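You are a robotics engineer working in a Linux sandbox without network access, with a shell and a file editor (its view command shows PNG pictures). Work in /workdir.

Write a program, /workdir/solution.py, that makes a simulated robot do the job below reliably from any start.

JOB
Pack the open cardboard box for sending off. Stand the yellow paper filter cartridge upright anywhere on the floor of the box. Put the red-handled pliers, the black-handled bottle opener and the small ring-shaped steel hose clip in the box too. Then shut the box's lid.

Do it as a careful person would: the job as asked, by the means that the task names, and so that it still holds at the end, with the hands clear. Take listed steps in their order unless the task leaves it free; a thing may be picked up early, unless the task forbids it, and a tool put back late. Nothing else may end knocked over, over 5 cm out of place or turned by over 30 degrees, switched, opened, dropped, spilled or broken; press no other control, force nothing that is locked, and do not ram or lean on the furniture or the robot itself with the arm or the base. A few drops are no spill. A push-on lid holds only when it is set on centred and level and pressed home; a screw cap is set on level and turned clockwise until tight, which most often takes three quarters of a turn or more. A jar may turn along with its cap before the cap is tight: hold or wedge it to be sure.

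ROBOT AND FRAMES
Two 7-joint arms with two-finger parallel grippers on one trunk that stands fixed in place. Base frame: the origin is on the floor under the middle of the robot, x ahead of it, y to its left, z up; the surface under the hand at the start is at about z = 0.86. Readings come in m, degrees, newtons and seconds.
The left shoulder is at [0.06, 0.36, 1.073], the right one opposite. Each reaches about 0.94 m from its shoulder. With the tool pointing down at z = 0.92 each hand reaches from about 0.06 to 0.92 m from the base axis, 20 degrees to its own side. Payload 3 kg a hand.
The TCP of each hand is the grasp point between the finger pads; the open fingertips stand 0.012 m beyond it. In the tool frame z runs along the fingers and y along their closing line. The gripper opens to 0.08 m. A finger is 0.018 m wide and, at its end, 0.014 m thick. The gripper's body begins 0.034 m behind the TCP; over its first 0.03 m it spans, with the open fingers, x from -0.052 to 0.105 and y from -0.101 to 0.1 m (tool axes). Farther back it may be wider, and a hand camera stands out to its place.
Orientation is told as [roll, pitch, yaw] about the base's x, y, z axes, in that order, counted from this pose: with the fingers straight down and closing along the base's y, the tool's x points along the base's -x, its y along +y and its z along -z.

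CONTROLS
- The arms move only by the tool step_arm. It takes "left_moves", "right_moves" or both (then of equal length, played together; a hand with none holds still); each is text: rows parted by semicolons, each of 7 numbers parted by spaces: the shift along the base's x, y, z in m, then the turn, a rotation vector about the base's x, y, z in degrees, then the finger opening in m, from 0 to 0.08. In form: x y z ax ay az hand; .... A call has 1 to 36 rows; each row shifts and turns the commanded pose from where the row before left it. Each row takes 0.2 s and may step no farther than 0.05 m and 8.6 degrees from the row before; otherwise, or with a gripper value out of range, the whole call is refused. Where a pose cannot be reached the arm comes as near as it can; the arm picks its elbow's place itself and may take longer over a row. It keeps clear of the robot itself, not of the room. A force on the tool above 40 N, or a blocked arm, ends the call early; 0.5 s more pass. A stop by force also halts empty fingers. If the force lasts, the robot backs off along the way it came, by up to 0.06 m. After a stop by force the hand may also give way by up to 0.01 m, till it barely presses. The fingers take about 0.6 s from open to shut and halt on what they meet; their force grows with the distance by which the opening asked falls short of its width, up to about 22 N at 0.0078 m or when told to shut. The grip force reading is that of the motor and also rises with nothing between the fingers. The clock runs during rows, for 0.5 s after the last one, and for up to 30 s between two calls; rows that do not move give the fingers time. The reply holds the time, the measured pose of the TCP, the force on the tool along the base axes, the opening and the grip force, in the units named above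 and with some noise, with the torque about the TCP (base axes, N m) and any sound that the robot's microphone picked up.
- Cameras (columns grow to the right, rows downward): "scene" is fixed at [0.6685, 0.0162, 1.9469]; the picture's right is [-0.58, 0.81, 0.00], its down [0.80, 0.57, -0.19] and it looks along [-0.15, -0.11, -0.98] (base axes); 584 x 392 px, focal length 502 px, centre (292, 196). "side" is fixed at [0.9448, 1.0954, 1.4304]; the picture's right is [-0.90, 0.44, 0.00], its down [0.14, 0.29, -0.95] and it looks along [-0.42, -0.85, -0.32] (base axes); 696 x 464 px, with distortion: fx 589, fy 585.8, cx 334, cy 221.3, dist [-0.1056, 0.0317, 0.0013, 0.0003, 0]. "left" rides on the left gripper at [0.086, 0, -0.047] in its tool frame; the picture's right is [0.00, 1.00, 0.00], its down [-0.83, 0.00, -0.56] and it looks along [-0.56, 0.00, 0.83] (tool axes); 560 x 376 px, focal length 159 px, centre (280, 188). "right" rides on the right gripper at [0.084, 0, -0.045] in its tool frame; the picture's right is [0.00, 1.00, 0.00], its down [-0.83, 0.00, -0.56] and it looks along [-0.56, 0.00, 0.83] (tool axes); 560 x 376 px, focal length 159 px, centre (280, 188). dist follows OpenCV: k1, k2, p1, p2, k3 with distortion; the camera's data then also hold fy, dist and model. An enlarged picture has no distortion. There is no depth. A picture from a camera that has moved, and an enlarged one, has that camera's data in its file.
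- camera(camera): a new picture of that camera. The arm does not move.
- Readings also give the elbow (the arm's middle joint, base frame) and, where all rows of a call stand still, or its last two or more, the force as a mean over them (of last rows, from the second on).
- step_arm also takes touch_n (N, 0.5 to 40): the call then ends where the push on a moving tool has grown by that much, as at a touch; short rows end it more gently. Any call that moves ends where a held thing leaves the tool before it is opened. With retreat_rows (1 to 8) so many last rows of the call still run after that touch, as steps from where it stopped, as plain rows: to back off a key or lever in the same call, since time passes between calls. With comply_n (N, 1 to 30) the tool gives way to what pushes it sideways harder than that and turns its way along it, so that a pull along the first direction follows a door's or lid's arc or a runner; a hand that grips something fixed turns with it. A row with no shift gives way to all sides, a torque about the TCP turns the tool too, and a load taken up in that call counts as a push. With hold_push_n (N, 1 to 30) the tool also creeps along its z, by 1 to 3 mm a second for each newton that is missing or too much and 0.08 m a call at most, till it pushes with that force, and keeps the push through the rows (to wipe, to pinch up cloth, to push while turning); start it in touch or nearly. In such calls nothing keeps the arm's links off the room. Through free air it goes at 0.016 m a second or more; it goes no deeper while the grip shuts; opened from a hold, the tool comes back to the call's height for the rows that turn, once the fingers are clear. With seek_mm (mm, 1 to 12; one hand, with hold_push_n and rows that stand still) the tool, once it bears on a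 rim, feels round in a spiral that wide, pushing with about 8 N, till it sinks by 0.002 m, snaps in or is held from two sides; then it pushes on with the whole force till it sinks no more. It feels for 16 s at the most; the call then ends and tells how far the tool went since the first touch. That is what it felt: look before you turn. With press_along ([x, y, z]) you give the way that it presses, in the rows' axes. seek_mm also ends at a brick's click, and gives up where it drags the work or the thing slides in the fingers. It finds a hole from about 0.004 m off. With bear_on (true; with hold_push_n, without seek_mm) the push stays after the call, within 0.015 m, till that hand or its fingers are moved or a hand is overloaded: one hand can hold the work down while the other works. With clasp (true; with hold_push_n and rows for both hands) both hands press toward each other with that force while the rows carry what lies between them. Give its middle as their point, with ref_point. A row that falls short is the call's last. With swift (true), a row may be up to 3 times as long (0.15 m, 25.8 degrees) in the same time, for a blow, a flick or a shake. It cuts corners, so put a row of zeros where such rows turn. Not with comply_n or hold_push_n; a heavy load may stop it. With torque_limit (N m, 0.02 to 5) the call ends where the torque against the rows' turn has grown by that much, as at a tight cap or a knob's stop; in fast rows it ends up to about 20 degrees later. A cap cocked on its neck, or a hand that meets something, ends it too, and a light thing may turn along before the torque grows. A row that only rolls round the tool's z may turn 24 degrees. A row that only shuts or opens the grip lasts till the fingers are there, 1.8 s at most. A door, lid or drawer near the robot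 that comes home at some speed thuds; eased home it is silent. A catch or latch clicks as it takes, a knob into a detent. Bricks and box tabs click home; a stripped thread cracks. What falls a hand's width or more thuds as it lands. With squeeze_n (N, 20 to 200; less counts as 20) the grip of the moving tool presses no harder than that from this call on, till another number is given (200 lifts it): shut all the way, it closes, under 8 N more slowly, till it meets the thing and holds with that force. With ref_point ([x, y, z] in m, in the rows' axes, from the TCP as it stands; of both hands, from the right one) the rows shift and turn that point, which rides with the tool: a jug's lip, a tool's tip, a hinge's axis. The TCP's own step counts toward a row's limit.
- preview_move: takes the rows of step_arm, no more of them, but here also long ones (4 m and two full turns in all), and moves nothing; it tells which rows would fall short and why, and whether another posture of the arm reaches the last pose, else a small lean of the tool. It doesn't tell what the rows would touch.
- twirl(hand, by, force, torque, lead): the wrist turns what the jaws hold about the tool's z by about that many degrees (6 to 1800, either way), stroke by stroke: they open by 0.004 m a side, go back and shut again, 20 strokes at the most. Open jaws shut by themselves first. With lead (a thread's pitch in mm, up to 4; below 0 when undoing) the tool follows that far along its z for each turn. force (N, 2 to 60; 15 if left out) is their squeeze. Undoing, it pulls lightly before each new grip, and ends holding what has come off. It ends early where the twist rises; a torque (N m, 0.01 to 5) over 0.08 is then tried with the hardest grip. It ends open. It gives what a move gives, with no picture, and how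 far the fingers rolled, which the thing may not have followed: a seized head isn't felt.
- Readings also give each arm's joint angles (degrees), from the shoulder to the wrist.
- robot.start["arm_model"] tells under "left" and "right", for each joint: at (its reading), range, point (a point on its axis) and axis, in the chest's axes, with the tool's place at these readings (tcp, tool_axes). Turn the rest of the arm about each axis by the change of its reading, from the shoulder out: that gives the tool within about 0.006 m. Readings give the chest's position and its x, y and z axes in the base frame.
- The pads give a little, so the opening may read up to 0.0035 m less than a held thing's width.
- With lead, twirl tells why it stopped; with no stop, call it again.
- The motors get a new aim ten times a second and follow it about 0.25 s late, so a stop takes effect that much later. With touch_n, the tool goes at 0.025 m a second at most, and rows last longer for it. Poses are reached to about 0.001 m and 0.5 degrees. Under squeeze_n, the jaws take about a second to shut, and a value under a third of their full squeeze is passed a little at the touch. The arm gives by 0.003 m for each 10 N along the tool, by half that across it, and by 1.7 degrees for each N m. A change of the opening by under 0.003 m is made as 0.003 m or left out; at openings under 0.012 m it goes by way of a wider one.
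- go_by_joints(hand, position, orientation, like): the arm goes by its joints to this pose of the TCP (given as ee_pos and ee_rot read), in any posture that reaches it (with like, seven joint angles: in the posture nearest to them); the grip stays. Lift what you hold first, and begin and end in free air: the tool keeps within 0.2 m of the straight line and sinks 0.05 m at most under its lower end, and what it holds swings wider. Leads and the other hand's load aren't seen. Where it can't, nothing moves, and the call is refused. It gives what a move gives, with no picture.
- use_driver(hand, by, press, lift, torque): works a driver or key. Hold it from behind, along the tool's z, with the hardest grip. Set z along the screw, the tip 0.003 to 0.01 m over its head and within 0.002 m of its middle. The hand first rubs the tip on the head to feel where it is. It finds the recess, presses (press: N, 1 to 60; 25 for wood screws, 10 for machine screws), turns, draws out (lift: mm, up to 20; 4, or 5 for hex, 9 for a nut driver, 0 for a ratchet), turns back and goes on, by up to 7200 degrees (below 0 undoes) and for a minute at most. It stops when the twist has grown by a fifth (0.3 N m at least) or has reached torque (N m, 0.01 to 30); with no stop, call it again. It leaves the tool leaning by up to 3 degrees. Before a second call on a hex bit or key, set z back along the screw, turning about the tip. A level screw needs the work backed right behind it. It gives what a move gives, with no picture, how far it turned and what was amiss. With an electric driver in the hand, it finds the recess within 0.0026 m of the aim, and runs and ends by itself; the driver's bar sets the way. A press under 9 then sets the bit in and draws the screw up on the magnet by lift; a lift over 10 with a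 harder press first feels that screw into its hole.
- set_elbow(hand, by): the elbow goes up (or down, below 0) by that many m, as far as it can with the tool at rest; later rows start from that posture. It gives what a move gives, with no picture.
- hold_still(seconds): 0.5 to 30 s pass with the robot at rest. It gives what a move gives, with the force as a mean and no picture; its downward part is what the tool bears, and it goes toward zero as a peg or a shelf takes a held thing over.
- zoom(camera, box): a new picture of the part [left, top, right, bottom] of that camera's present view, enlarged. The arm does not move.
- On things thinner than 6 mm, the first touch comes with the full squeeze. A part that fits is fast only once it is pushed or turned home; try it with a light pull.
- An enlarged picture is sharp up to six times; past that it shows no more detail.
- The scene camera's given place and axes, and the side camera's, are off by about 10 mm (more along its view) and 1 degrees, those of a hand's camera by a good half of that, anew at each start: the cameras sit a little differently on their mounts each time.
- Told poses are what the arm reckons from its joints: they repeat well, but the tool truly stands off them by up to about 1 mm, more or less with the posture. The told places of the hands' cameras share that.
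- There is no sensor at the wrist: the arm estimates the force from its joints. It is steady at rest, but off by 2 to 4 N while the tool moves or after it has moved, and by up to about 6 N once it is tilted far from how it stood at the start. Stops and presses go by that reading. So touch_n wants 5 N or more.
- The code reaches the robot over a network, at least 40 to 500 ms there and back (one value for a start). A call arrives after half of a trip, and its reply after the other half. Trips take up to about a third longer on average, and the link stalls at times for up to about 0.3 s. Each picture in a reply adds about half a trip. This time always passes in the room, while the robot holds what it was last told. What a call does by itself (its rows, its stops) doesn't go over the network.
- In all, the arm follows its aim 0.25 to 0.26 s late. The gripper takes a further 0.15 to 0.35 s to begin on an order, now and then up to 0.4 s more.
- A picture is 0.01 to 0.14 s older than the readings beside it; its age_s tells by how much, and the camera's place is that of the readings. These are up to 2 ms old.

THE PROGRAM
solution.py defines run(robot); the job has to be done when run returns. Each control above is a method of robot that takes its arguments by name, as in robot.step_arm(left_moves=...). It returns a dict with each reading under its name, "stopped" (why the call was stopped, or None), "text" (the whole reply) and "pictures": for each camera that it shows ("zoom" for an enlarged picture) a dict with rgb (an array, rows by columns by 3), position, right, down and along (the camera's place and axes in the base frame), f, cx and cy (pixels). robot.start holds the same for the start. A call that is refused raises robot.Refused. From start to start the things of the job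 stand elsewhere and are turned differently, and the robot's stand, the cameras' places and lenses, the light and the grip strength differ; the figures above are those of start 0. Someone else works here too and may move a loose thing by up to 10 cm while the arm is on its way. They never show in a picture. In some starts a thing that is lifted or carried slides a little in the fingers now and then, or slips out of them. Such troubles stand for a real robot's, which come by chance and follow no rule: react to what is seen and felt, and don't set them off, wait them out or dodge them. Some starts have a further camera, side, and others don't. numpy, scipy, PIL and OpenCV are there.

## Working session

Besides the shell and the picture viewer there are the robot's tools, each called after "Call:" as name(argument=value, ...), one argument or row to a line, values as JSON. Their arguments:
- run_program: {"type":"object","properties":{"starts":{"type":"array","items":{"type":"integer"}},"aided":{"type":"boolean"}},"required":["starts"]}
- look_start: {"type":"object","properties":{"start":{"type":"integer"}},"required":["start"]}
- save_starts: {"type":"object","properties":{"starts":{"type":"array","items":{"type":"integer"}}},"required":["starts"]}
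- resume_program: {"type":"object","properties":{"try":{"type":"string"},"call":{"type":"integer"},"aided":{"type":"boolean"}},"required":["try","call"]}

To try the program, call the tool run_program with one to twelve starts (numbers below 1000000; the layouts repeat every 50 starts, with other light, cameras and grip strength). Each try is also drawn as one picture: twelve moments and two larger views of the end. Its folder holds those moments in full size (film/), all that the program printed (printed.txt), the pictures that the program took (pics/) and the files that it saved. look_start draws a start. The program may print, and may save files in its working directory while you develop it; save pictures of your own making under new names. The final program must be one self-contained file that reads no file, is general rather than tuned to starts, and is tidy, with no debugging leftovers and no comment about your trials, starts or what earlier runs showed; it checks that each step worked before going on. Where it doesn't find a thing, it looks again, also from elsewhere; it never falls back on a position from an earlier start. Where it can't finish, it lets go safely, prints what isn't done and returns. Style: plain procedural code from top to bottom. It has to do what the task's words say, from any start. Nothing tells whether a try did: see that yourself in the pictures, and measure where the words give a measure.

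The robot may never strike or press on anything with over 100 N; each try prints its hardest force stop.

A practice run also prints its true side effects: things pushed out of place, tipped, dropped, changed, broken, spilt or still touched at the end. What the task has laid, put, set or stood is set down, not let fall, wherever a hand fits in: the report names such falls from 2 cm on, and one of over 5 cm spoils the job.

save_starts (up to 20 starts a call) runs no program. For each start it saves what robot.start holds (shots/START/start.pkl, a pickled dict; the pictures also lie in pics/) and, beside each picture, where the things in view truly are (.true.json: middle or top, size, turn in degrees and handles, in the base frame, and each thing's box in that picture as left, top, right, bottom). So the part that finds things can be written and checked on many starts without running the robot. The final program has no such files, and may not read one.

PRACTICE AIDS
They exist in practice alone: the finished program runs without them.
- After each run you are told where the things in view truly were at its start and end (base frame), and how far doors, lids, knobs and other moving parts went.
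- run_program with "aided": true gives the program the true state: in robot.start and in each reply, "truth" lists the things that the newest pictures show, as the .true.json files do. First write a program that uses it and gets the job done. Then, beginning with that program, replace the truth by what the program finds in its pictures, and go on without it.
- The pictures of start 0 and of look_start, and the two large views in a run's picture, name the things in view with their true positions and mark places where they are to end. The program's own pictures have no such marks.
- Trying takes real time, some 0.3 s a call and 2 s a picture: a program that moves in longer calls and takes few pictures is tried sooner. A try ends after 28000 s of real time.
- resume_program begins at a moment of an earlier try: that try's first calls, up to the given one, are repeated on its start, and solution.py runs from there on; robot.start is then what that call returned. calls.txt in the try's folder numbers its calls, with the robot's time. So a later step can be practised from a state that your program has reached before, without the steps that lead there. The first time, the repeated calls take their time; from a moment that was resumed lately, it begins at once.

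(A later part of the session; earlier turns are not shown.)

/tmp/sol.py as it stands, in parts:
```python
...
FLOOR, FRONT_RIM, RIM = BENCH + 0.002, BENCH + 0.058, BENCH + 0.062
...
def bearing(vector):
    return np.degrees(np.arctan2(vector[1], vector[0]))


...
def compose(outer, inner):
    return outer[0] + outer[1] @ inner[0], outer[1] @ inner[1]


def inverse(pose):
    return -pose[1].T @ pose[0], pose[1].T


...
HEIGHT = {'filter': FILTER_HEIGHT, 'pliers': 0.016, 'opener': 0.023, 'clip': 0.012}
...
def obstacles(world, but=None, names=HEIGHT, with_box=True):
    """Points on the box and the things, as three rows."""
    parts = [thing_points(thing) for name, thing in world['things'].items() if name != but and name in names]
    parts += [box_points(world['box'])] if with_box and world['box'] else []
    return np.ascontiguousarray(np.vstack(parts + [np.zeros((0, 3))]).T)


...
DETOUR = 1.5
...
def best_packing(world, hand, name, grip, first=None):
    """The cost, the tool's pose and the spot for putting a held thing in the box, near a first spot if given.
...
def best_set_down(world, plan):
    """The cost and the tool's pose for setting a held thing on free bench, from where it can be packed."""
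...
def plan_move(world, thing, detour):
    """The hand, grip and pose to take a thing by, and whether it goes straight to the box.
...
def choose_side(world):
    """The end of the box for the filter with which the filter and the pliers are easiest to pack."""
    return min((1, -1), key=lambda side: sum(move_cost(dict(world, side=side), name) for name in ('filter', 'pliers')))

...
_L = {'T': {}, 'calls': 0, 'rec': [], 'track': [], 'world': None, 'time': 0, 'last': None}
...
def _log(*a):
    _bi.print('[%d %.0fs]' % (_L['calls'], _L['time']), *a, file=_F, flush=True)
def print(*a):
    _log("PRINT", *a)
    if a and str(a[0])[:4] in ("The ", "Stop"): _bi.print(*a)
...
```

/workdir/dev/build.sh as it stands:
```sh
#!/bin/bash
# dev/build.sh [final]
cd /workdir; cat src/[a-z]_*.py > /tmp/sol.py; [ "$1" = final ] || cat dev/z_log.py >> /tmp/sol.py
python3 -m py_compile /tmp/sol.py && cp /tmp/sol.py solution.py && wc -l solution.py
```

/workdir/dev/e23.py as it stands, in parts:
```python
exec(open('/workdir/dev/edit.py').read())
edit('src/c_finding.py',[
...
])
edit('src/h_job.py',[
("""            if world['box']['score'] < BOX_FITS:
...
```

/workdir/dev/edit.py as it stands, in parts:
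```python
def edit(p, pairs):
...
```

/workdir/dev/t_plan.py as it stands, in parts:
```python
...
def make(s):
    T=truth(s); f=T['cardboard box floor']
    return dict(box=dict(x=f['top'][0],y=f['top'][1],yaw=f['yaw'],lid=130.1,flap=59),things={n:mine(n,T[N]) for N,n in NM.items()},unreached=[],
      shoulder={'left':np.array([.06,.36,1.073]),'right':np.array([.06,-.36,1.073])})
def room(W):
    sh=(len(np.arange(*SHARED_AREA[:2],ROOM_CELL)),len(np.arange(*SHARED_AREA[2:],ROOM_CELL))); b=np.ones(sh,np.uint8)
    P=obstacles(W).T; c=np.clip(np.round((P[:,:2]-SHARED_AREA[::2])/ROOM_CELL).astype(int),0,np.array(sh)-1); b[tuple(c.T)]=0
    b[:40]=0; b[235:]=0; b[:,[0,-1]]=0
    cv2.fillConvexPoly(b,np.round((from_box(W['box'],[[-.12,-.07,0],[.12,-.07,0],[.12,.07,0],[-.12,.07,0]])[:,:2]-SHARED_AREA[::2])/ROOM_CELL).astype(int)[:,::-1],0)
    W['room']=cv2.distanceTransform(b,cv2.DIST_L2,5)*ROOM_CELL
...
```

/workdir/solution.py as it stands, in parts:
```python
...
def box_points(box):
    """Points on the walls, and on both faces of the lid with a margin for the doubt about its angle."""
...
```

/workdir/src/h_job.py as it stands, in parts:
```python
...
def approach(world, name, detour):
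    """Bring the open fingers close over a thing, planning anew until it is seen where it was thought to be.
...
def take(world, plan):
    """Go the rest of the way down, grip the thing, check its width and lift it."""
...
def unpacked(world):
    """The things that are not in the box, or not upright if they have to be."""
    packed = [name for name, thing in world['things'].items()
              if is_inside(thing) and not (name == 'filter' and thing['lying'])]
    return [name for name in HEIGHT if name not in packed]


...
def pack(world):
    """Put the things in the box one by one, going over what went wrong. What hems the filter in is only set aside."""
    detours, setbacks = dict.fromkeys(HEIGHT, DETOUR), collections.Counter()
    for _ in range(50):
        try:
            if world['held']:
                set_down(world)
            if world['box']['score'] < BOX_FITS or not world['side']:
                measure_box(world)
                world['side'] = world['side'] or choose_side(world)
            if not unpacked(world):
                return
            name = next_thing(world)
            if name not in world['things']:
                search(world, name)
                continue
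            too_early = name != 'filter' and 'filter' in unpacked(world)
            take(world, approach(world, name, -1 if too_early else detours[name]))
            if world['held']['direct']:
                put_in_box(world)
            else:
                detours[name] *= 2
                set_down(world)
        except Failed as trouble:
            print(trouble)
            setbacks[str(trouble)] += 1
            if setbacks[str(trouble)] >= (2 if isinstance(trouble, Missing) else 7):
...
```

Call:
run_program(
  starts=[50,51,54,56,58,60,64,65],
  aided=true,
)

```text
start 50: the program ran to its end; ended at 397 s after 226 calls; force stops 0; side effects: none; picture: runs/031_start50/film.png
truly, at the start (base frame, m): new filter element middle [0.644, 0.205, 0.885], turned 33.0 degrees; cardboard box top [0.551, -0.223, 0.862], turned -143.0 degrees; pliers middle [0.481, 0.268, 0.868], turned -67.0 degrees; bottle opener middle [0.522, 0.124, 0.872], turned -12.0 degrees; hose clip middle [0.473, -0.053, 0.866], turned -69.0 degrees; cardboard box lid middle [0.621, -0.316, 0.977], turned to 130.1 degrees (shut 0.0, open 170.0); cardboard box tuck flap middle [0.646, -0.345, 1.048], turned to 59.0 degrees (shut 0.0, open 100.0); cardboard box middle [0.551, -0.223, 0.891], turned -143.0 degrees; breaker bar head middle [0.726, 0.162, 0.866], turned to -0.0 degrees (shut 0.0, open 90.0); breaker bar middle [0.725, 0.096, 0.867], turned 89.0 degrees; long extension bar middle [0.735, 0.104, 0.866], turned -174.0 degrees; cardboard box front flap middle [0.507, -0.165, 0.89], turned to 0.0 degrees (shut 0.0, open 88.0); medium extension bar middle [0.745, 0.125, 0.866], turned 163.0 degrees; ratchet middle [0.754, 0.12, 0.871], turned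 -89.0 degrees; ratchet reversing dial middle [0.761, 0.074, 0.875], turned to 25.0 degrees (shut -25.0, open 25.0); 11 mm socket middle [0.771, 0.136, 0.873], turned -55.0 degrees
truly, at the end (base frame, m): new filter element middle [0.515, -0.282, 0.887], turned -76.0 degrees; cardboard box top [0.551, -0.223, 0.862], turned -143.0 degrees; pliers middle [0.543, -0.21, 0.872], turned -171.0 degrees; bottle opener middle [0.564, -0.174, 0.876], turned -163.0 degrees; hose clip middle [0.579, -0.22, 0.87], turned -102.0 degrees; cardboard box lid middle [0.552, -0.224, 0.924], turned to -0.0 degrees (shut 0.0, open 170.0)
truly, parts that move: cardboard box lid turns from 0 (shut) to 170 (open) degrees: 130.1 at the start, -0 to 130.2 on the way, -0 at the end; cardboard box tuck flap turns from 0 (shut) to 100 (open) degrees: 59 at the start, 59 to 100 on the way, 100 at the end; breaker bar head turns from 0 (shut) to 90 (open) degrees: -0 at the start, -0 to -0 on the way, -0 at the end; cardboard box front flap turns from 0 (shut) to 88 (open) degrees: 0 at the start, 0 to 0 on the way, -0 at the end; ratchet reversing dial turns from -25 (shut) to 25 (open) degrees: 25 at the start, 25 to 25 on the way, 25 at the end; ratchet drive square turns from 0 (shut) to 360 (open) degrees: -0 at the start, -0 to -0 on the way, -0 at the end; bit ratchet drive socket turns from 0 (shut) to 360 (open) degrees: 0 at the start, 0 to 0 on the way, 0 at the end
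The box is packed and shut.

start 51: the program ran to its end; ended at 368 s after 248 calls; force stops 0; side effects: none; picture: runs/031_start51/film.png
truly, at the start (base frame, m): new filter element middle [0.481, -0.079, 0.885], turned 60.0 degrees; cardboard box top [0.545, -0.38, 0.862], turned -125.0 degrees; pliers middle [0.577, 0.318, 0.868], turned 127.0 degrees; bottle opener middle [0.642, 0.027, 0.872], turned -63.0 degrees; hose clip middle [0.6, -0.094, 0.866], turned -42.0 degrees; cardboard box lid middle [0.64, -0.446, 0.977], turned to 130.1 degrees (shut 0.0, open 170.0); cardboard box tuck flap middle [0.673, -0.467, 1.048], turned to 59.0 degrees (shut 0.0, open 100.0); cardboard box front flap middle [0.485, -0.338, 0.89], turned to 0.0 degrees (shut 0.0, open 88.0); cardboard box middle [0.545, -0.38, 0.891], turned -125.0 degrees
truly, at the end (base frame, m): new filter element middle [0.528, -0.442, 0.887], turned -59.0 degrees; cardboard box top [0.545, -0.38, 0.862], turned -125.0 degrees; pliers middle [0.537, -0.369, 0.875], turned -153.0 degrees; bottle opener middle [0.549, -0.331, 0.874], turned -144.0 degrees; hose clip middle [0.571, -0.365, 0.886], turned -146.0 degrees; cardboard box lid middle [0.547, -0.382, 0.924], turned to -0.0 degrees (shut 0.0, open 170.0); cardboard box tuck flap middle [0.493, -0.342, 0.905], turned to 100.0 degrees (shut 0.0, open 100.0); cardboard box front flap middle [0.485, -0.339, 0.89], turned to 0.0 degrees (shut 0.0, open 88.0); cardboard box middle [0.545, -0.38, 0.891], turned -125.0 degrees
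truly, parts that move: cardboard box lid turns from 0 (shut) to 170 (open) degrees: 130.1 at the start, -0 to 130.2 on the way, -0 at the end; cardboard box tuck flap turns from 0 (shut) to 100 (open) degrees: 59 at the start, 59 to 100 on the way, 100 at the end; cardboard box front flap turns from 0 (shut) to 88 (open) degrees: 0 at the start, 0 to 0 on the way, 0 at the end; breaker bar head turns from 0 (shut) to 90 (open) degrees: -0 at the start, -0 to -0 on the way, -0 at the end; ratchet drive square turns from 0 (shut) to 360 (open) degrees: -0 at the start, -0 to -0 on the way, -0 at the end; bit ratchet drive socket turns from 0 (shut) to 360 (open) degrees: 0 at the start, 0 to 0 on the way, 0 at the end; socket tin lid turns from 0 (shut) to 129 (open) degrees: 129 at the start, 129 to 129 on the way, 129 at the end
The box is packed and shut.

start 54: the program ran to its end; ended at 537 s after 273 calls; force stops 0; side effects: none; picture: runs/031_start54/film.png
truly, at the start (base frame, m): new filter element middle [0.435, 0.015, 0.885], turned 86.0 degrees; cardboard box top [0.539, -0.181, 0.862], turned -73.0 degrees; pliers middle [0.418, 0.304, 0.868], turned 75.0 degrees; bottle opener middle [0.594, 0.439, 0.872], turned 72.0 degrees; hose clip middle [0.633, 0.196, 0.866], turned -66.0 degrees; cardboard box lid middle [0.65, -0.146, 0.977], turned to 130.1 degrees (shut 0.0, open 170.0); cardboard box tuck flap middle [0.686, -0.133, 1.048], turned to 59.0 degrees (shut 0.0, open 100.0); cardboard box middle [0.539, -0.181, 0.891], turned -73.0 degrees; cardboard box front flap middle [0.469, -0.203, 0.89], turned to 0.0 degrees (shut 0.0, open 88.0); bit ratchet middle [0.789, -0.085, 0.867], turned -6.0 degrees; bit ratchet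 drive socket middle [0.835, -0.09, 0.878], turned to 0.0 degrees (shut 0.0, open 360.0); hex bit middle [0.873, -0.217, 0.875], turned -98.0 degrees; star bit middle [0.867, -0.253, 0.875], turned -98.0 degrees; hex bit middle [0.874, -0.205, 0.875], turned -98.0 degrees; star bit middle [0.869, -0.241, 0.875], turned -98.0 degrees; star bit middle [0.871, -0.229, 0.875], turned -98.0 degrees
truly, at the end (base frame, m): new filter element middle [0.54, -0.117, 0.887], turned 19.0 degrees; cardboard box top [0.538, -0.182, 0.862], turned -72.0 degrees; pliers middle [0.532, -0.181, 0.88], turned 134.0 degrees; bottle opener middle [0.526, -0.221, 0.874], turned 122.0 degrees; hose clip middle [0.562, -0.202, 0.867], turned -70.0 degrees; cardboard box lid middle [0.539, -0.181, 0.924], turned to -0.0 degrees (shut 0.0, open 170.0)
truly, parts that move: cardboard box lid turns from 0 (shut) to 170 (open) degrees: 130.1 at the start, -0 to 130.2 on the way, -0 at the end; cardboard box tuck flap turns from 0 (shut) to 100 (open) degrees: 59 at the start, 59 to 100 on the way, 100 at the end; cardboard box front flap turns from 0 (shut) to 88 (open) degrees: 0 at the start, 0 to 0 on the way, -0 at the end; bit ratchet drive socket turns from 0 (shut) to 360 (open) degrees: 0 at the start, 0 to 0 on the way, 0 at the end; ratchet drive square turns from 0 (shut) to 360 (open) degrees: -0 at the start, -0 to -0 on the way, -0 at the end; breaker bar head turns from 0 (shut) to 90 (open) degrees: -0 at the start, -0 to -0 on the way, -0 at the end; socket tin lid turns from 0 (shut) to 129 (open) degrees: 129 at the start, 129 to 129 on the way, 129 at the end; ratchet reversing dial turns from -25 (shut) to 25 (open) degrees: 25 at the start, 25 to 25 on the way, 25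 at the end
The box is packed and shut.

start 56: the program ran to its end; ended at 426 s after 290 calls; force stops 0; side effects: none; picture: runs/031_start56/film.png
truly, at the start (base frame, m): new filter element middle [0.59, 0.073, 0.885], turned -155.0 degrees; cardboard box top [0.631, -0.296, 0.862], turned -104.0 degrees; pliers middle [0.497, 0.3, 0.868], turned -169.0 degrees; bottle opener middle [0.666, 0.143, 0.872], turned -85.0 degrees; hose clip middle [0.505, -0.019, 0.866], turned 171.0 degrees; cardboard box lid middle [0.744, -0.324, 0.977], turned to 130.1 degrees (shut 0.0, open 170.0); cardboard box tuck flap middle [0.782, -0.331, 1.048], turned to 59.0 degrees (shut 0.0, open 100.0); cardboard box front flap middle [0.56, -0.279, 0.89], turned to 0.0 degrees (shut 0.0, open 88.0); cardboard box middle [0.631, -0.296, 0.891], turned -104.0 degrees
truly, at the end (base frame, m): new filter element middle [0.667, -0.241, 0.887], turned 120.0 degrees; cardboard box top [0.631, -0.296, 0.862], turned -104.0 degrees; pliers middle [0.627, -0.291, 0.873], turned 107.0 degrees; bottle opener middle [0.6, -0.336, 0.874], turned 92.0 degrees; hose clip middle [0.645, -0.325, 0.882], turned 83.0 degrees; cardboard box lid middle [0.633, -0.297, 0.924], turned to -0.0 degrees (shut 0.0, open 170.0)
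truly, parts that move: cardboard box lid turns from 0 (shut) to 170 (open) degrees: 130.1 at the start, -0 to 130.2 on the way, -0 at the end; cardboard box tuck flap turns from 0 (shut) to 100 (open) degrees: 59 at the start, 59 to 100 on the way, 100 at the end; cardboard box front flap turns from 0 (shut) to 88 (open) degrees: 0 at the start, 0 to 0 on the way, -0 at the end; breaker bar head turns from 0 (shut) to 90 (open) degrees: -0 at the start, -0 to -0 on the way, -0 at the end; ratchet drive square turns from 0 (shut) to 360 (open) degrees: -0 at the start, -0 to -0 on the way, -0 at the end; bit ratchet drive socket turns from 0 (shut) to 360 (open) degrees: 0 at the start, 0 to 0 on the way, 0 at the end
The box is packed and shut.

start 58: the program ran to its end; ended at 458 s after 269 calls; force stops 0; side effects: none; picture: runs/031_start58/film.png
truly, at the start (base frame, m): new filter element middle [0.505, 0.221, 0.885], turned 32.0 degrees; cardboard box top [0.568, -0.17, 0.862], turned 113.0 degrees; pliers middle [0.612, 0.441, 0.868], turned 64.0 degrees; bottle opener middle [0.665, 0.225, 0.872], turned -19.0 degrees; hose clip middle [0.594, 0.123, 0.866], turned -1.0 degrees; cardboard box lid middle [0.461, -0.216, 0.977], turned to 130.1 degrees (shut 0.0, open 170.0); cardboard box tuck flap middle [0.426, -0.233, 1.048], turned to 59.0 degrees (shut 0.0, open 100.0); cardboard box front flap middle [0.635, -0.141, 0.89], turned to 0.0 degrees (shut 0.0, open 88.0); breaker bar head middle [0.776, 0.211, 0.866], turned to -0.0 degrees (shut 0.0, open 90.0); cardboard box middle [0.568, -0.17, 0.891], turned 113.0 degrees; long extension bar middle [0.785, 0.154, 0.866], turned -174.0 degrees; breaker bar middle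 [0.775, 0.146, 0.867], turned 89.0 degrees; medium extension bar middle [0.795, 0.175, 0.866], turned 163.0 degrees; 13 mm socket middle [0.82, 0.22, 0.873], turned -82.0 degrees; ratchet middle [0.804, 0.169, 0.871], turned -89.0 degrees; 12 mm socket middle [0.821, 0.202, 0.873], turned -65.0 degrees
truly, at the end (base frame, m): new filter element middle [0.524, -0.121, 0.887], turned 98.0 degrees; pliers middle [0.584, -0.165, 0.878], turned 86.0 degrees; bottle opener middle [0.607, -0.189, 0.874], turned 96.0 degrees; hose clip middle [0.577, -0.19, 0.881], turned -39.0 degrees; cardboard box lid middle [0.568, -0.171, 0.924], turned to -0.0 degrees (shut 0.0, open 170.0)
truly, parts that move: cardboard box lid turns from 0 (shut) to 170 (open) degrees: 130.1 at the start, -0 to 130.3 on the way, -0 at the end; cardboard box tuck flap turns from 0 (shut) to 100 (open) degrees: 59 at the start, 59 to 100 on the way, 100 at the end; cardboard box front flap turns from 0 (shut) to 88 (open) degrees: 0 at the start, 0 to 0 on the way, 0 at the end; breaker bar head turns from 0 (shut) to 90 (open) degrees: -0 at the start, -0 to -0 on the way, -0 at the end; ratchet drive square turns from 0 (shut) to 360 (open) degrees: -0 at the start, -0 to -0 on the way, -0 at the end; ratchet reversing dial turns from -25 (shut) to 25 (open) degrees: 25 at the start, 25 to 25 on the way, 25 at the end; bit ratchet drive socket turns from 0 (shut) to 360 (open) degrees: 0 at the start, 0 to 0 on the way, 0 at the end
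The box is packed and shut.

start 60: the program ran to its end; ended at 379 s after 226 calls; force stops 0; side effects: none; picture: runs/031_start60/film.png
truly, at the start (base frame, m): new filter element middle [0.577, 0.11, 0.885], turned -143.0 degrees; cardboard box top [0.609, -0.143, 0.862], turned -179.0 degrees; pliers middle [0.508, 0.317, 0.868], turned 83.0 degrees; bottle opener middle [0.691, 0.092, 0.872], turned 99.0 degrees; hose clip middle [0.471, 0.032, 0.866], turned -88.0 degrees; cardboard box lid middle [0.611, -0.259, 0.977], turned to 130.1 degrees (shut 0.0, open 170.0); cardboard box tuck flap middle [0.613, -0.298, 1.048], turned to 59.0 degrees (shut 0.0, open 100.0); cardboard box middle [0.609, -0.143, 0.891], turned -179.0 degrees; parts tray middle [0.75, 0.335, 0.87], turned -94.0 degrees; breaker bar head middle [0.776, 0.112, 0.866], turned to -0.0 degrees (shut 0.0, open 90.0); cardboard box front flap middle [0.608, -0.07, 0.89], turned to 0.0 degrees (shut 0.0, open 88.0); 13 mm socket middle [0.82, 0.121, 0.873], turned -82.0 degrees; 12 mm socket middle [0.821, 0.103, 0.873], turned -65.0 degrees; long extension bar middle [0.785, 0.054, 0.866], turned -174.0 degrees; medium extension bar middle [0.795, 0.075, 0.866], turned 163.0 degrees; 11 mm socket middle [0.821, 0.086, 0.873], turned -55.0 degrees
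truly, at the end (base frame, m): new filter element middle [0.549, -0.165, 0.887], turned -160.0 degrees; cardboard box top [0.609, -0.143, 0.862], turned -179.0 degrees; pliers middle [0.611, -0.13, 0.877], turned 150.0 degrees; bottle opener middle [0.65, -0.118, 0.886], turned 163.0 degrees; hose clip middle [0.639, -0.128, 0.869], turned 159.0 degrees; cardboard box lid middle [0.609, -0.145, 0.924], turned to -0.0 degrees (shut 0.0, open 170.0)
truly, parts that move: cardboard box lid turns from 0 (shut) to 170 (open) degrees: 130.1 at the start, -0 to 130.2 on the way, -0 at the end; cardboard box tuck flap turns from 0 (shut) to 100 (open) degrees: 59 at the start, 59 to 100 on the way, 100 at the end; breaker bar head turns from 0 (shut) to 90 (open) degrees: -0 at the start, -0 to -0 on the way, -0 at the end; cardboard box front flap turns from 0 (shut) to 88 (open) degrees: 0 at the start, 0 to 0 on the way, -0 at the end; ratchet drive square turns from 0 (shut) to 360 (open) degrees: -0 at the start, -0 to -0 on the way, -0 at the end; ratchet reversing dial turns from -25 (shut) to 25 (open) degrees: 25 at the start, 25 to 25 on the way, 25 at the end; bit ratchet drive socket turns from 0 (shut) to 360 (open) degrees: 0 at the start, 0 to 0 on the way, 0 at the end
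The box is packed and shut.

start 64: the program ran to its end; ended at 447 s after 249 calls; force stops 0; side effects: none; picture: runs/031_start64/film.png
truly, at the start (base frame, m): new filter element middle [0.511, 0.123, 0.885], turned -164.0 degrees; cardboard box top [0.574, -0.283, 0.862], turned -163.0 degrees; pliers middle [0.571, 0.343, 0.868], turned -29.0 degrees; bottle opener middle [0.671, 0.105, 0.872], turned 143.0 degrees; hose clip middle [0.662, -0.027, 0.866], turned 52.0 degrees; cardboard box lid middle [0.608, -0.394, 0.977], turned to 130.1 degrees (shut 0.0, open 170.0); cardboard box tuck flap middle [0.621, -0.431, 1.048], turned to 59.0 degrees (shut 0.0, open 100.0); cardboard box middle [0.574, -0.283, 0.891], turned -163.0 degrees; cardboard box front flap middle [0.552, -0.213, 0.89], turned to 0.0 degrees (shut 0.0, open 88.0)
truly, at the end (base frame, m): new filter element middle [0.642, -0.288, 0.887], turned -144.0 degrees; cardboard box top [0.574, -0.283, 0.862], turned -163.0 degrees; pliers middle [0.578, -0.282, 0.874], turned 47.0 degrees; bottle opener middle [0.538, -0.274, 0.874], turned 35.0 degrees; hose clip middle [0.55, -0.303, 0.89], turned -127.0 degrees; cardboard box lid middle [0.575, -0.285, 0.924], turned to -0.0 degrees (shut 0.0, open 170.0)
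truly, parts that move: cardboard box lid turns from 0 (shut) to 170 (open) degrees: 130.1 at the start, -0 to 130.2 on the way, -0 at the end; cardboard box tuck flap turns from 0 (shut) to 100 (open) degrees: 59 at the start, 59 to 100 on the way, 100 at the end; cardboard box front flap turns from 0 (shut) to 88 (open) degrees: 0 at the start, 0 to 0 on the way, -0 at the end; breaker bar head turns from 0 (shut) to 90 (open) degrees: -0 at the start, -0 to -0 on the way, -0 at the end; ratchet drive square turns from 0 (shut) to 360 (open) degrees: -0 at the start, -0 to -0 on the way, -0 at the end; bit ratchet drive socket turns from 0 (shut) to 360 (open) degrees: 0 at the start, 0 to 0 on the way, 0 at the end; ratchet reversing dial turns from -25 (shut) to 25 (open) degrees: 25 at the start, 25 to 25 on the way, 25 at the end
The box is packed and shut.

start 65: the program ran to its end; ended at 422 s after 270 calls; force stops 0; side effects: none; picture: runs/031_start65/film.png
truly, at the start (base frame, m): new filter element middle [0.467, 0.088, 0.885], turned -109.0 degrees; cardboard box top [0.553, -0.156, 0.862], turned 107.0 degrees; pliers middle [0.539, 0.386, 0.868], turned -91.0 degrees; bottle opener middle [0.588, 0.223, 0.872], turned 44.0 degrees; hose clip middle [0.64, 0.079, 0.866], turned -115.0 degrees; cardboard box lid middle [0.442, -0.191, 0.977], turned to 130.1 degrees (shut 0.0, open 170.0); cardboard box tuck flap middle [0.406, -0.204, 1.048], turned to 59.0 degrees (shut 0.0, open 100.0); cardboard box front flap middle [0.623, -0.134, 0.89], turned to 0.0 degrees (shut 0.0, open 88.0); cardboard box middle [0.553, -0.156, 0.891], turned 107.0 degrees
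truly, at the end (base frame, m): new filter element middle [0.511, -0.103, 0.887], turned -36.0 degrees; cardboard box top [0.553, -0.156, 0.862], turned 107.0 degrees; pliers middle [0.571, -0.151, 0.877], turned 80.0 degrees; bottle opener middle [0.596, -0.188, 0.874], turned 91.0 degrees; hose clip middle [0.559, -0.177, 0.867], turned 126.0 degrees; cardboard box lid middle [0.551, -0.157, 0.924], turned to -0.0 degrees (shut 0.0, open 170.0)
truly, parts that move: cardboard box lid turns from 0 (shut) to 170 (open) degrees: 130.1 at the start, -0 to 130.2 on the way, -0 at the end; cardboard box tuck flap turns from 0 (shut) to 100 (open) degrees: 59 at the start, 59 to 100 on the way, 100 at the end; cardboard box front flap turns from 0 (shut) to 88 (open) degrees: 0 at the start, 0 to 0 on the way, 0 at the end; breaker bar head turns from 0 (shut) to 90 (open) degrees: -0 at the start, -0 to -0 on the way, -0 at the end; ratchet drive square turns from 0 (shut) to 360 (open) degrees: -0 at the start, -0 to -0 on the way, -0 at the end; bit ratchet drive socket turns from 0 (shut) to 360 (open) degrees: 0 at the start, 0 to 0 on the way, 0 at the end
The box is packed and shut.
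```

```bash
cd /workdir && for s in 50 51 54 56 58 60 64 65; do echo "== $s"; grep "FORCED\|PRINT\|in_box\|END\|STOPPED" runs/031_start$s/log.txt | grep -v "as much\|in_box filter" | sed 's/ err .* tilt / t/; s/ lid .*//' | cut -c1-110 | awk '{ $1=""; $2=""; printf "%s |", $0 } END {print ""}'; done
```

```text
== 50
  FORCED clip |  in_box clip 1.00 t0 |  in_box pliers 0.92 t13 |  in_box clip 1.00 t5 |  in_box pliers 0.87 t13 |  in_box opener 0.69 t37 |  in_box clip 1.00 t5 |  PRINT The box is packed and shut. |  END f[64 25 25]/67/t0 p[ 2 -8 10]/-28/t13 o[-40 -31 14]/-20/t37 c[-27 19 8]/-49/t7 |
== 51
  FORCED opener |  in_box opener 0.86 t0 |  in_box pliers 0.82 t24 |  in_box opener 0.65 t0 |  in_box pliers 0.82 t12 |  in_box opener 0.80 t1 |  in_box clip 1.00 t12 |  PRINT The box is packed and shut. |  END f[61 22 25]/66/t0 p[-1 -6 13]/-28/t12 o[-42 -25 12]/-19/t1 c[-25 18 24]/-111/t12 |
== 54
  FORCED clip |  STOPPED stopped in row 12 (left hand): the held thing left the tool; the commanded pose is now the |  PRINT the clip slipped out of the fingers |  FORCED clip |  FORCED clip |  in_box clip 1.00 t175 |  FORCED opener |  STOPPED stopped in row 12 (left hand): the held thing left the tool; the commanded pose is now the |  PRINT the opener slipped out of the fingers |  FORCED opener |  FORCED opener |  in_box opener 0.84 t18 |  in_box clip 1.00 t175 |  in_box pliers 0.93 t12 |  in_box opener 0.50 t18 |  in_box clip 1.00 t175 |  PRINT The box is packed and shut. |  END f[-61 22 25]/91/t0 p[ 1 -13 18]/-154/t12 o[ 33 -23 12]/-166/t18 c[27 22 5]/-88/t175 |
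== 56
  FORCED opener |  STOPPED stopped in row 9 (left hand): the held thing left the tool; the commanded pose is now the m |  PRINT the opener slipped out of the fingers |  FORCED opener |  FORCED opener |  STOPPED stopped in row 6 (right hand): the held thing left the tool; the commanded pose is now the |  PRINT the opener slipped out of the fingers |  FORCED opener |  in_box opener 0.85 t0 |  STOPPED stopped in row 15 (right hand): the held thing left the tool; the commanded pose is now the |  PRINT the pliers slipped out of the fingers |  in_box pliers 0.82 t20 |  in_box opener 0.71 t2 |  in_box pliers 0.79 t20 |  in_box opener 0.71 t2 |  in_box clip 1.00 t4 |  PRINT The box is packed and shut. |  END f[-62 22 25]/-136/t0 p[ 0 -12 11]/-149/t20 o[ 46 -20 12]/-164/t2 c[25 15 20]/97/t4 |
== 58
  FORCED opener |  FORCED opener |  in_box opener 0.83 t0 |  in_box pliers 0.93 t21 |  in_box opener 0.59 t0 |  in_box pliers 0.84 t20 |  in_box opener 0.59 t1 |  in_box clip 1.00 t62 |  PRINT The box is packed and shut. |  END f[63 23 25]/-15/t0 p[ 3 -8 16]/-27/t17 o[-32 -27 12]/-17/t0 c[-19 -4 19]/118/t60 |
== 60
  FORCED clip |  in_box clip 1.00 t0 |  in_box pliers 0.93 t15 |  in_box clip 1.00 t3 |  in_box pliers 0.85 t15 |  in_box opener 0.74 t31 |  in_box clip 1.00 t2 |  PRINT The box is packed and shut. |  END f[60 21 25]/19/t0 p[ 2 -6 15]/-31/t15 o[-41 -24 24]/-18/t32 c[-28 -10 7]/-112/t2 |
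== 64
  FORCED opener |  in_box opener 0.88 t18 |  in_box pliers 0.75 t24 |  in_box opener 0.63 t19 |  in_box pliers 0.66 t23 |  in_box opener 0.62 t19 |  in_box clip 1.00 t23 |  PRINT The box is packed and shut. |  END f[-64 25 25]/19/t0 p[ 0 -7 12]/-150/t22 o[ 32 -19 12]/-162/t19 c[26 17 28]/-54/t22 |
== 65
  FORCED clip |  STOPPED stopped in row 14 (right hand): the held thing left the tool; the commanded pose is now the |  PRINT the clip slipped out of the fingers |  FORCED clip |  FORCED clip |  in_box clip 1.00 t175 |  FORCED opener |  in_box opener 0.61 t51 |  in_box clip 1.00 t175 |  in_box pliers 0.92 t7 |  in_box opener 0.76 t0 |  in_box clip 1.00 t175 |  PRINT The box is packed and shut. |  END f[63 25 25]/-143/t0 p[ 3 -12 15]/-27/t7 o[-43 -32 12]/-16/t1 c[-23 6 5]/-71/t175 |
```

```bash
cd /workdir && cat > /tmp/ed.py <<'E'
exec(open('/workdir/dev/edit.py').read())
edit('src/h_job.py',[
("""    \"\"\"Put the things in the box one by one, going over what went wrong. What hems the filter in is only set aside.\"\"\"
""","""    \"\"\"Put the things in the box one by one, going over what went wrong. A thing out of turn is first set aside.\"\"\"
"""),
("""            too_early = name != 'filter' and 'filter' in unpacked(world)
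            take(world, approach(world, name, -1 if too_early else detours[name]))
""","""            aside = name in unpacked(world)[1:] and detours[name] == DETOUR
            take(world, approach(world, name, -1 if aside else detours[name]))
""")])
E
python3 /tmp/ed.py
cat > dev/z_strict.py <<'E'

_first, _pick_gap = first_to_move, pick_gap
def pick_gap(*a):
    return _pick_gap(*a) - _L.get('strict', 0)
def first_to_move(world, name):
    _L['strict'] = 0.011
    r = _first(world, name)
    _L['strict'] = 0
    if r != name: _log('BLOCKER', r, 'for', name)
    return r
E
cat > dev/t_tight.py <<'E'
exec(open('/workdir/dev/t_plan.py').read().split("if __name__")[0])
for f in sorted(glob.glob('/workdir/src/[f-h]_*.py')): exec(open(f).read())
for s in map(int,sys.argv[1:]):
    try: W=make(s)
    except KeyError as e: print(s,'missing',e); continue
    W['side']=choose_side(W); o=[]
    try:
      for n in HEIGHT:
        for k in range(3):
            p=plan_move(W,W['things'][n],1.5*2**k)
            o.append('%s%s %.0f/%.0f'%(n[0],p['hand'][0],1e3*pick_gap(W,p['hand'],p,obstacles(W,n,with_box=False)),1e3*pick_gap(W,p['hand'],p,obstacles(W,n,[]))))
            if p['direct']:
                c,pose,spot=best_packing(W,p['hand'],n,p['grip']); fr=compose(pose,inverse(p['grip']['pose']))
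                W['things'][n]=dict(W['things'][n],at=np.r_[fr[0][:2],FLOOR],yaw=bearing(fr[1][:,0])); break
            room(W); t=W['things'].pop(n); c,pose=best_set_down(W,p); fr=compose(pose,inverse(p['grip']['pose']))
            W['things'][n]=dict(t,at=fr[0],yaw=bearing(fr[1][:,0]))
    except Exception as e: o.append('FAIL %r'%e)
    print(s,' '.join(o),flush=True)
E
(python3 dev/t_tight.py $(seq 0 24) > /tmp/a.txt & python3 dev/t_tight.py $(seq 25 49) > /tmp/b.txt; wait); cat /tmp/a.txt /tmp/b.txt
```

```text
Still running in the background as job /tmp/bash_jobs.1000/92efa8595e66 (pid 11252).
```

```bash
cat /tmp/bash_jobs.1000/92efa8595e66/stdout /tmp/bash_jobs.1000/92efa8595e66/stderr
```

```text
0 fr 30/30 pl 30/30 or 30/30 cr 30/28
1 fr 30/30 pl 30/30 pr 22/30 or 30/30 cr 30/30
2 fr 30/30 pl 30/30 pr 22/30 ol 30/30 or 30/27 cr 30/24
3 fr 30/30 pl 22/30 pr 30/30 ol 30/30 or 30/30 cr 30/30
4 fr 30/30 pl 30/30 ol 30/30 cl 30/30
5 fr 30/30 pl 30/30 pr 23/30 or 30/30 cr 30/15
6 fr 18/30 pl 30/30 pr 30/30 ol 30/30 or 30/30 cr 30/30
7 fr 30/30 pl 23/30 pr 30/30 ol 30/30 or 30/29 cr 30/30
8 fr 30/30 pl 30/30 ol 30/30 or 30/30 cr 30/30
9 fl 11/11 fr 30/30 pl 30/30 pr 30/21 ol 30/30 or 30/23 cl 11/11 cr 30/30
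10 fl 30/30 pl 30/30 ol 30/30 cl 30/20
11 fr 29/18 pl 30/30 ol 30/30 cl 11/11
12 fr 30/30 pl 30/30 ol 11/11 or 30/24 cr 11/6
13 fr 30/30 pr 30/30 pr 21/30 ol 30/25 or 29/30 cr 30/30
14 fr 30/30 pl 30/30 pr 29/30 or 30/30 cr 30/30
15 fr 30/30 pl 30/30 ol 30/30 or 30/30 cr 30/19
16 fr 30/30 pl 30/30 pr 21/30 ol 30/30 or 30/30 cr 30/13
17 fr 30/30 pr 30/30 ol 30/30 or 30/30 cr 30/30
18 fl 30/12 pl 28/30 ol 30/30 cl 5/5 cr 30/30
19 fr 30/30 pl 30/30 pr 22/30 ol 30/30 cl 30/30
20 fr 30/30 pl 30/30 ol 30/30 cr 30/30
21 fr 30/30 pl 30/30 ol 30/30 cl 30/29
22 fr 30/30 pr 30/30 ol 30/30 or 30/30 cr 30/30
23 fr 23/30 pr 30/30 ol 30/30 or 30/30 cr 30/15
24 fr 30/30 pr 30/30 ol 30/30 cr 30/13
25 fr 30/30 pl 30/30 ol 30/30 cl 30/30
26 fr 30/30 pl 30/30 pr 30/30 ol 30/30 or 30/30 cr 30/30
27 fr 30/30 pr 19/30 ol 30/30 or 30/30 cr 30/30
28 fr 30/30 pl 30/30 pr 30/30 or 30/30 cr 30/14
29 fr 30/30 pl 30/30 pr 30/30 or 30/30 cr 30/30
30 fr 30/30 pl 30/30 pr 30/30 ol 30/30 or 30/30 cr 30/30
31 fr 30/30 pl 30/30 pr 30/30 ol 30/30 or 30/30 cr 30/30
32 fr 30/30 pr 30/30 or 30/30 cr 11/11
33 fr 30/30 pl 30/30 ol 30/30 cr 30/16
34 fr 30/30 pl 30/30 ol 30/30 cr 30/30
35 fl 30/30 pl 30/30 ol 30/30 or 30/30 cl 11/11
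36 fr 30/30 pl 30/30 pr 30/30 or 30/30 cr 30/30
37 fr 30/30 pl 30/30 pr 30/30 or 30/30 cr 30/19
38 fr 30/25 pl 30/30 ol 30/30 cl 11/11
39 fr 30/16 pr 30/30 or 30/30 cr 30/30
40 fr 30/30 pl 30/30 ol 30/30 cl 30/30
41 fr 30/14 pl 21/30 pr 30/17 ol 30/30 or 30/27 cr 30/4
42 fr 30/30 pl 30/30 ol 30/30 cr 30/30
43 fr 30/30 pl 30/30 pr 30/25 ol 30/30 or 30/30 cr 30/30
44 fr 30/30 pr 30/30 ol 30/30 or 30/27 cr 30/30
45 fr 30/30 pl 30/30 or 30/30 cl 30/16
46 fr 30/30 pr 30/30 ol 30/30 cr 30/30
47 fr 30/17 pl 30/30 pr 25/30 or 30/30 cr 30/30
48 fr 30/17 pr 30/30 ol 30/30 or 30/30 cl 11/11 cr 30/30
49 fr 30/30 pr 30/30 ol 30/30 or 30/30 cr 11/10
```

```bash
cd /workdir && cat > dev/z_strict.py <<'E'

_first, _pick_gap = first_to_move, pick_gap
def pick_gap(world, hand, pick, points):
    g = _pick_gap(world, hand, pick, points)
    if _L.get('strict'):
        g = min(g, _pick_gap(world, hand, pick, points[:, :-len(box_points(world['box']))]) - 0.023)
    return g
def first_to_move(world, name):
    _L['strict'] = True
    r = _first(world, name)
    _L['strict'] = False
    if r != name: _log('BLOCKER', r, 'for', name)
    return r
E
dev/build.sh && cat dev/z_strict.py >> solution.py && python3 -m py_compile solution.py
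```

```text
1861 solution.py
```

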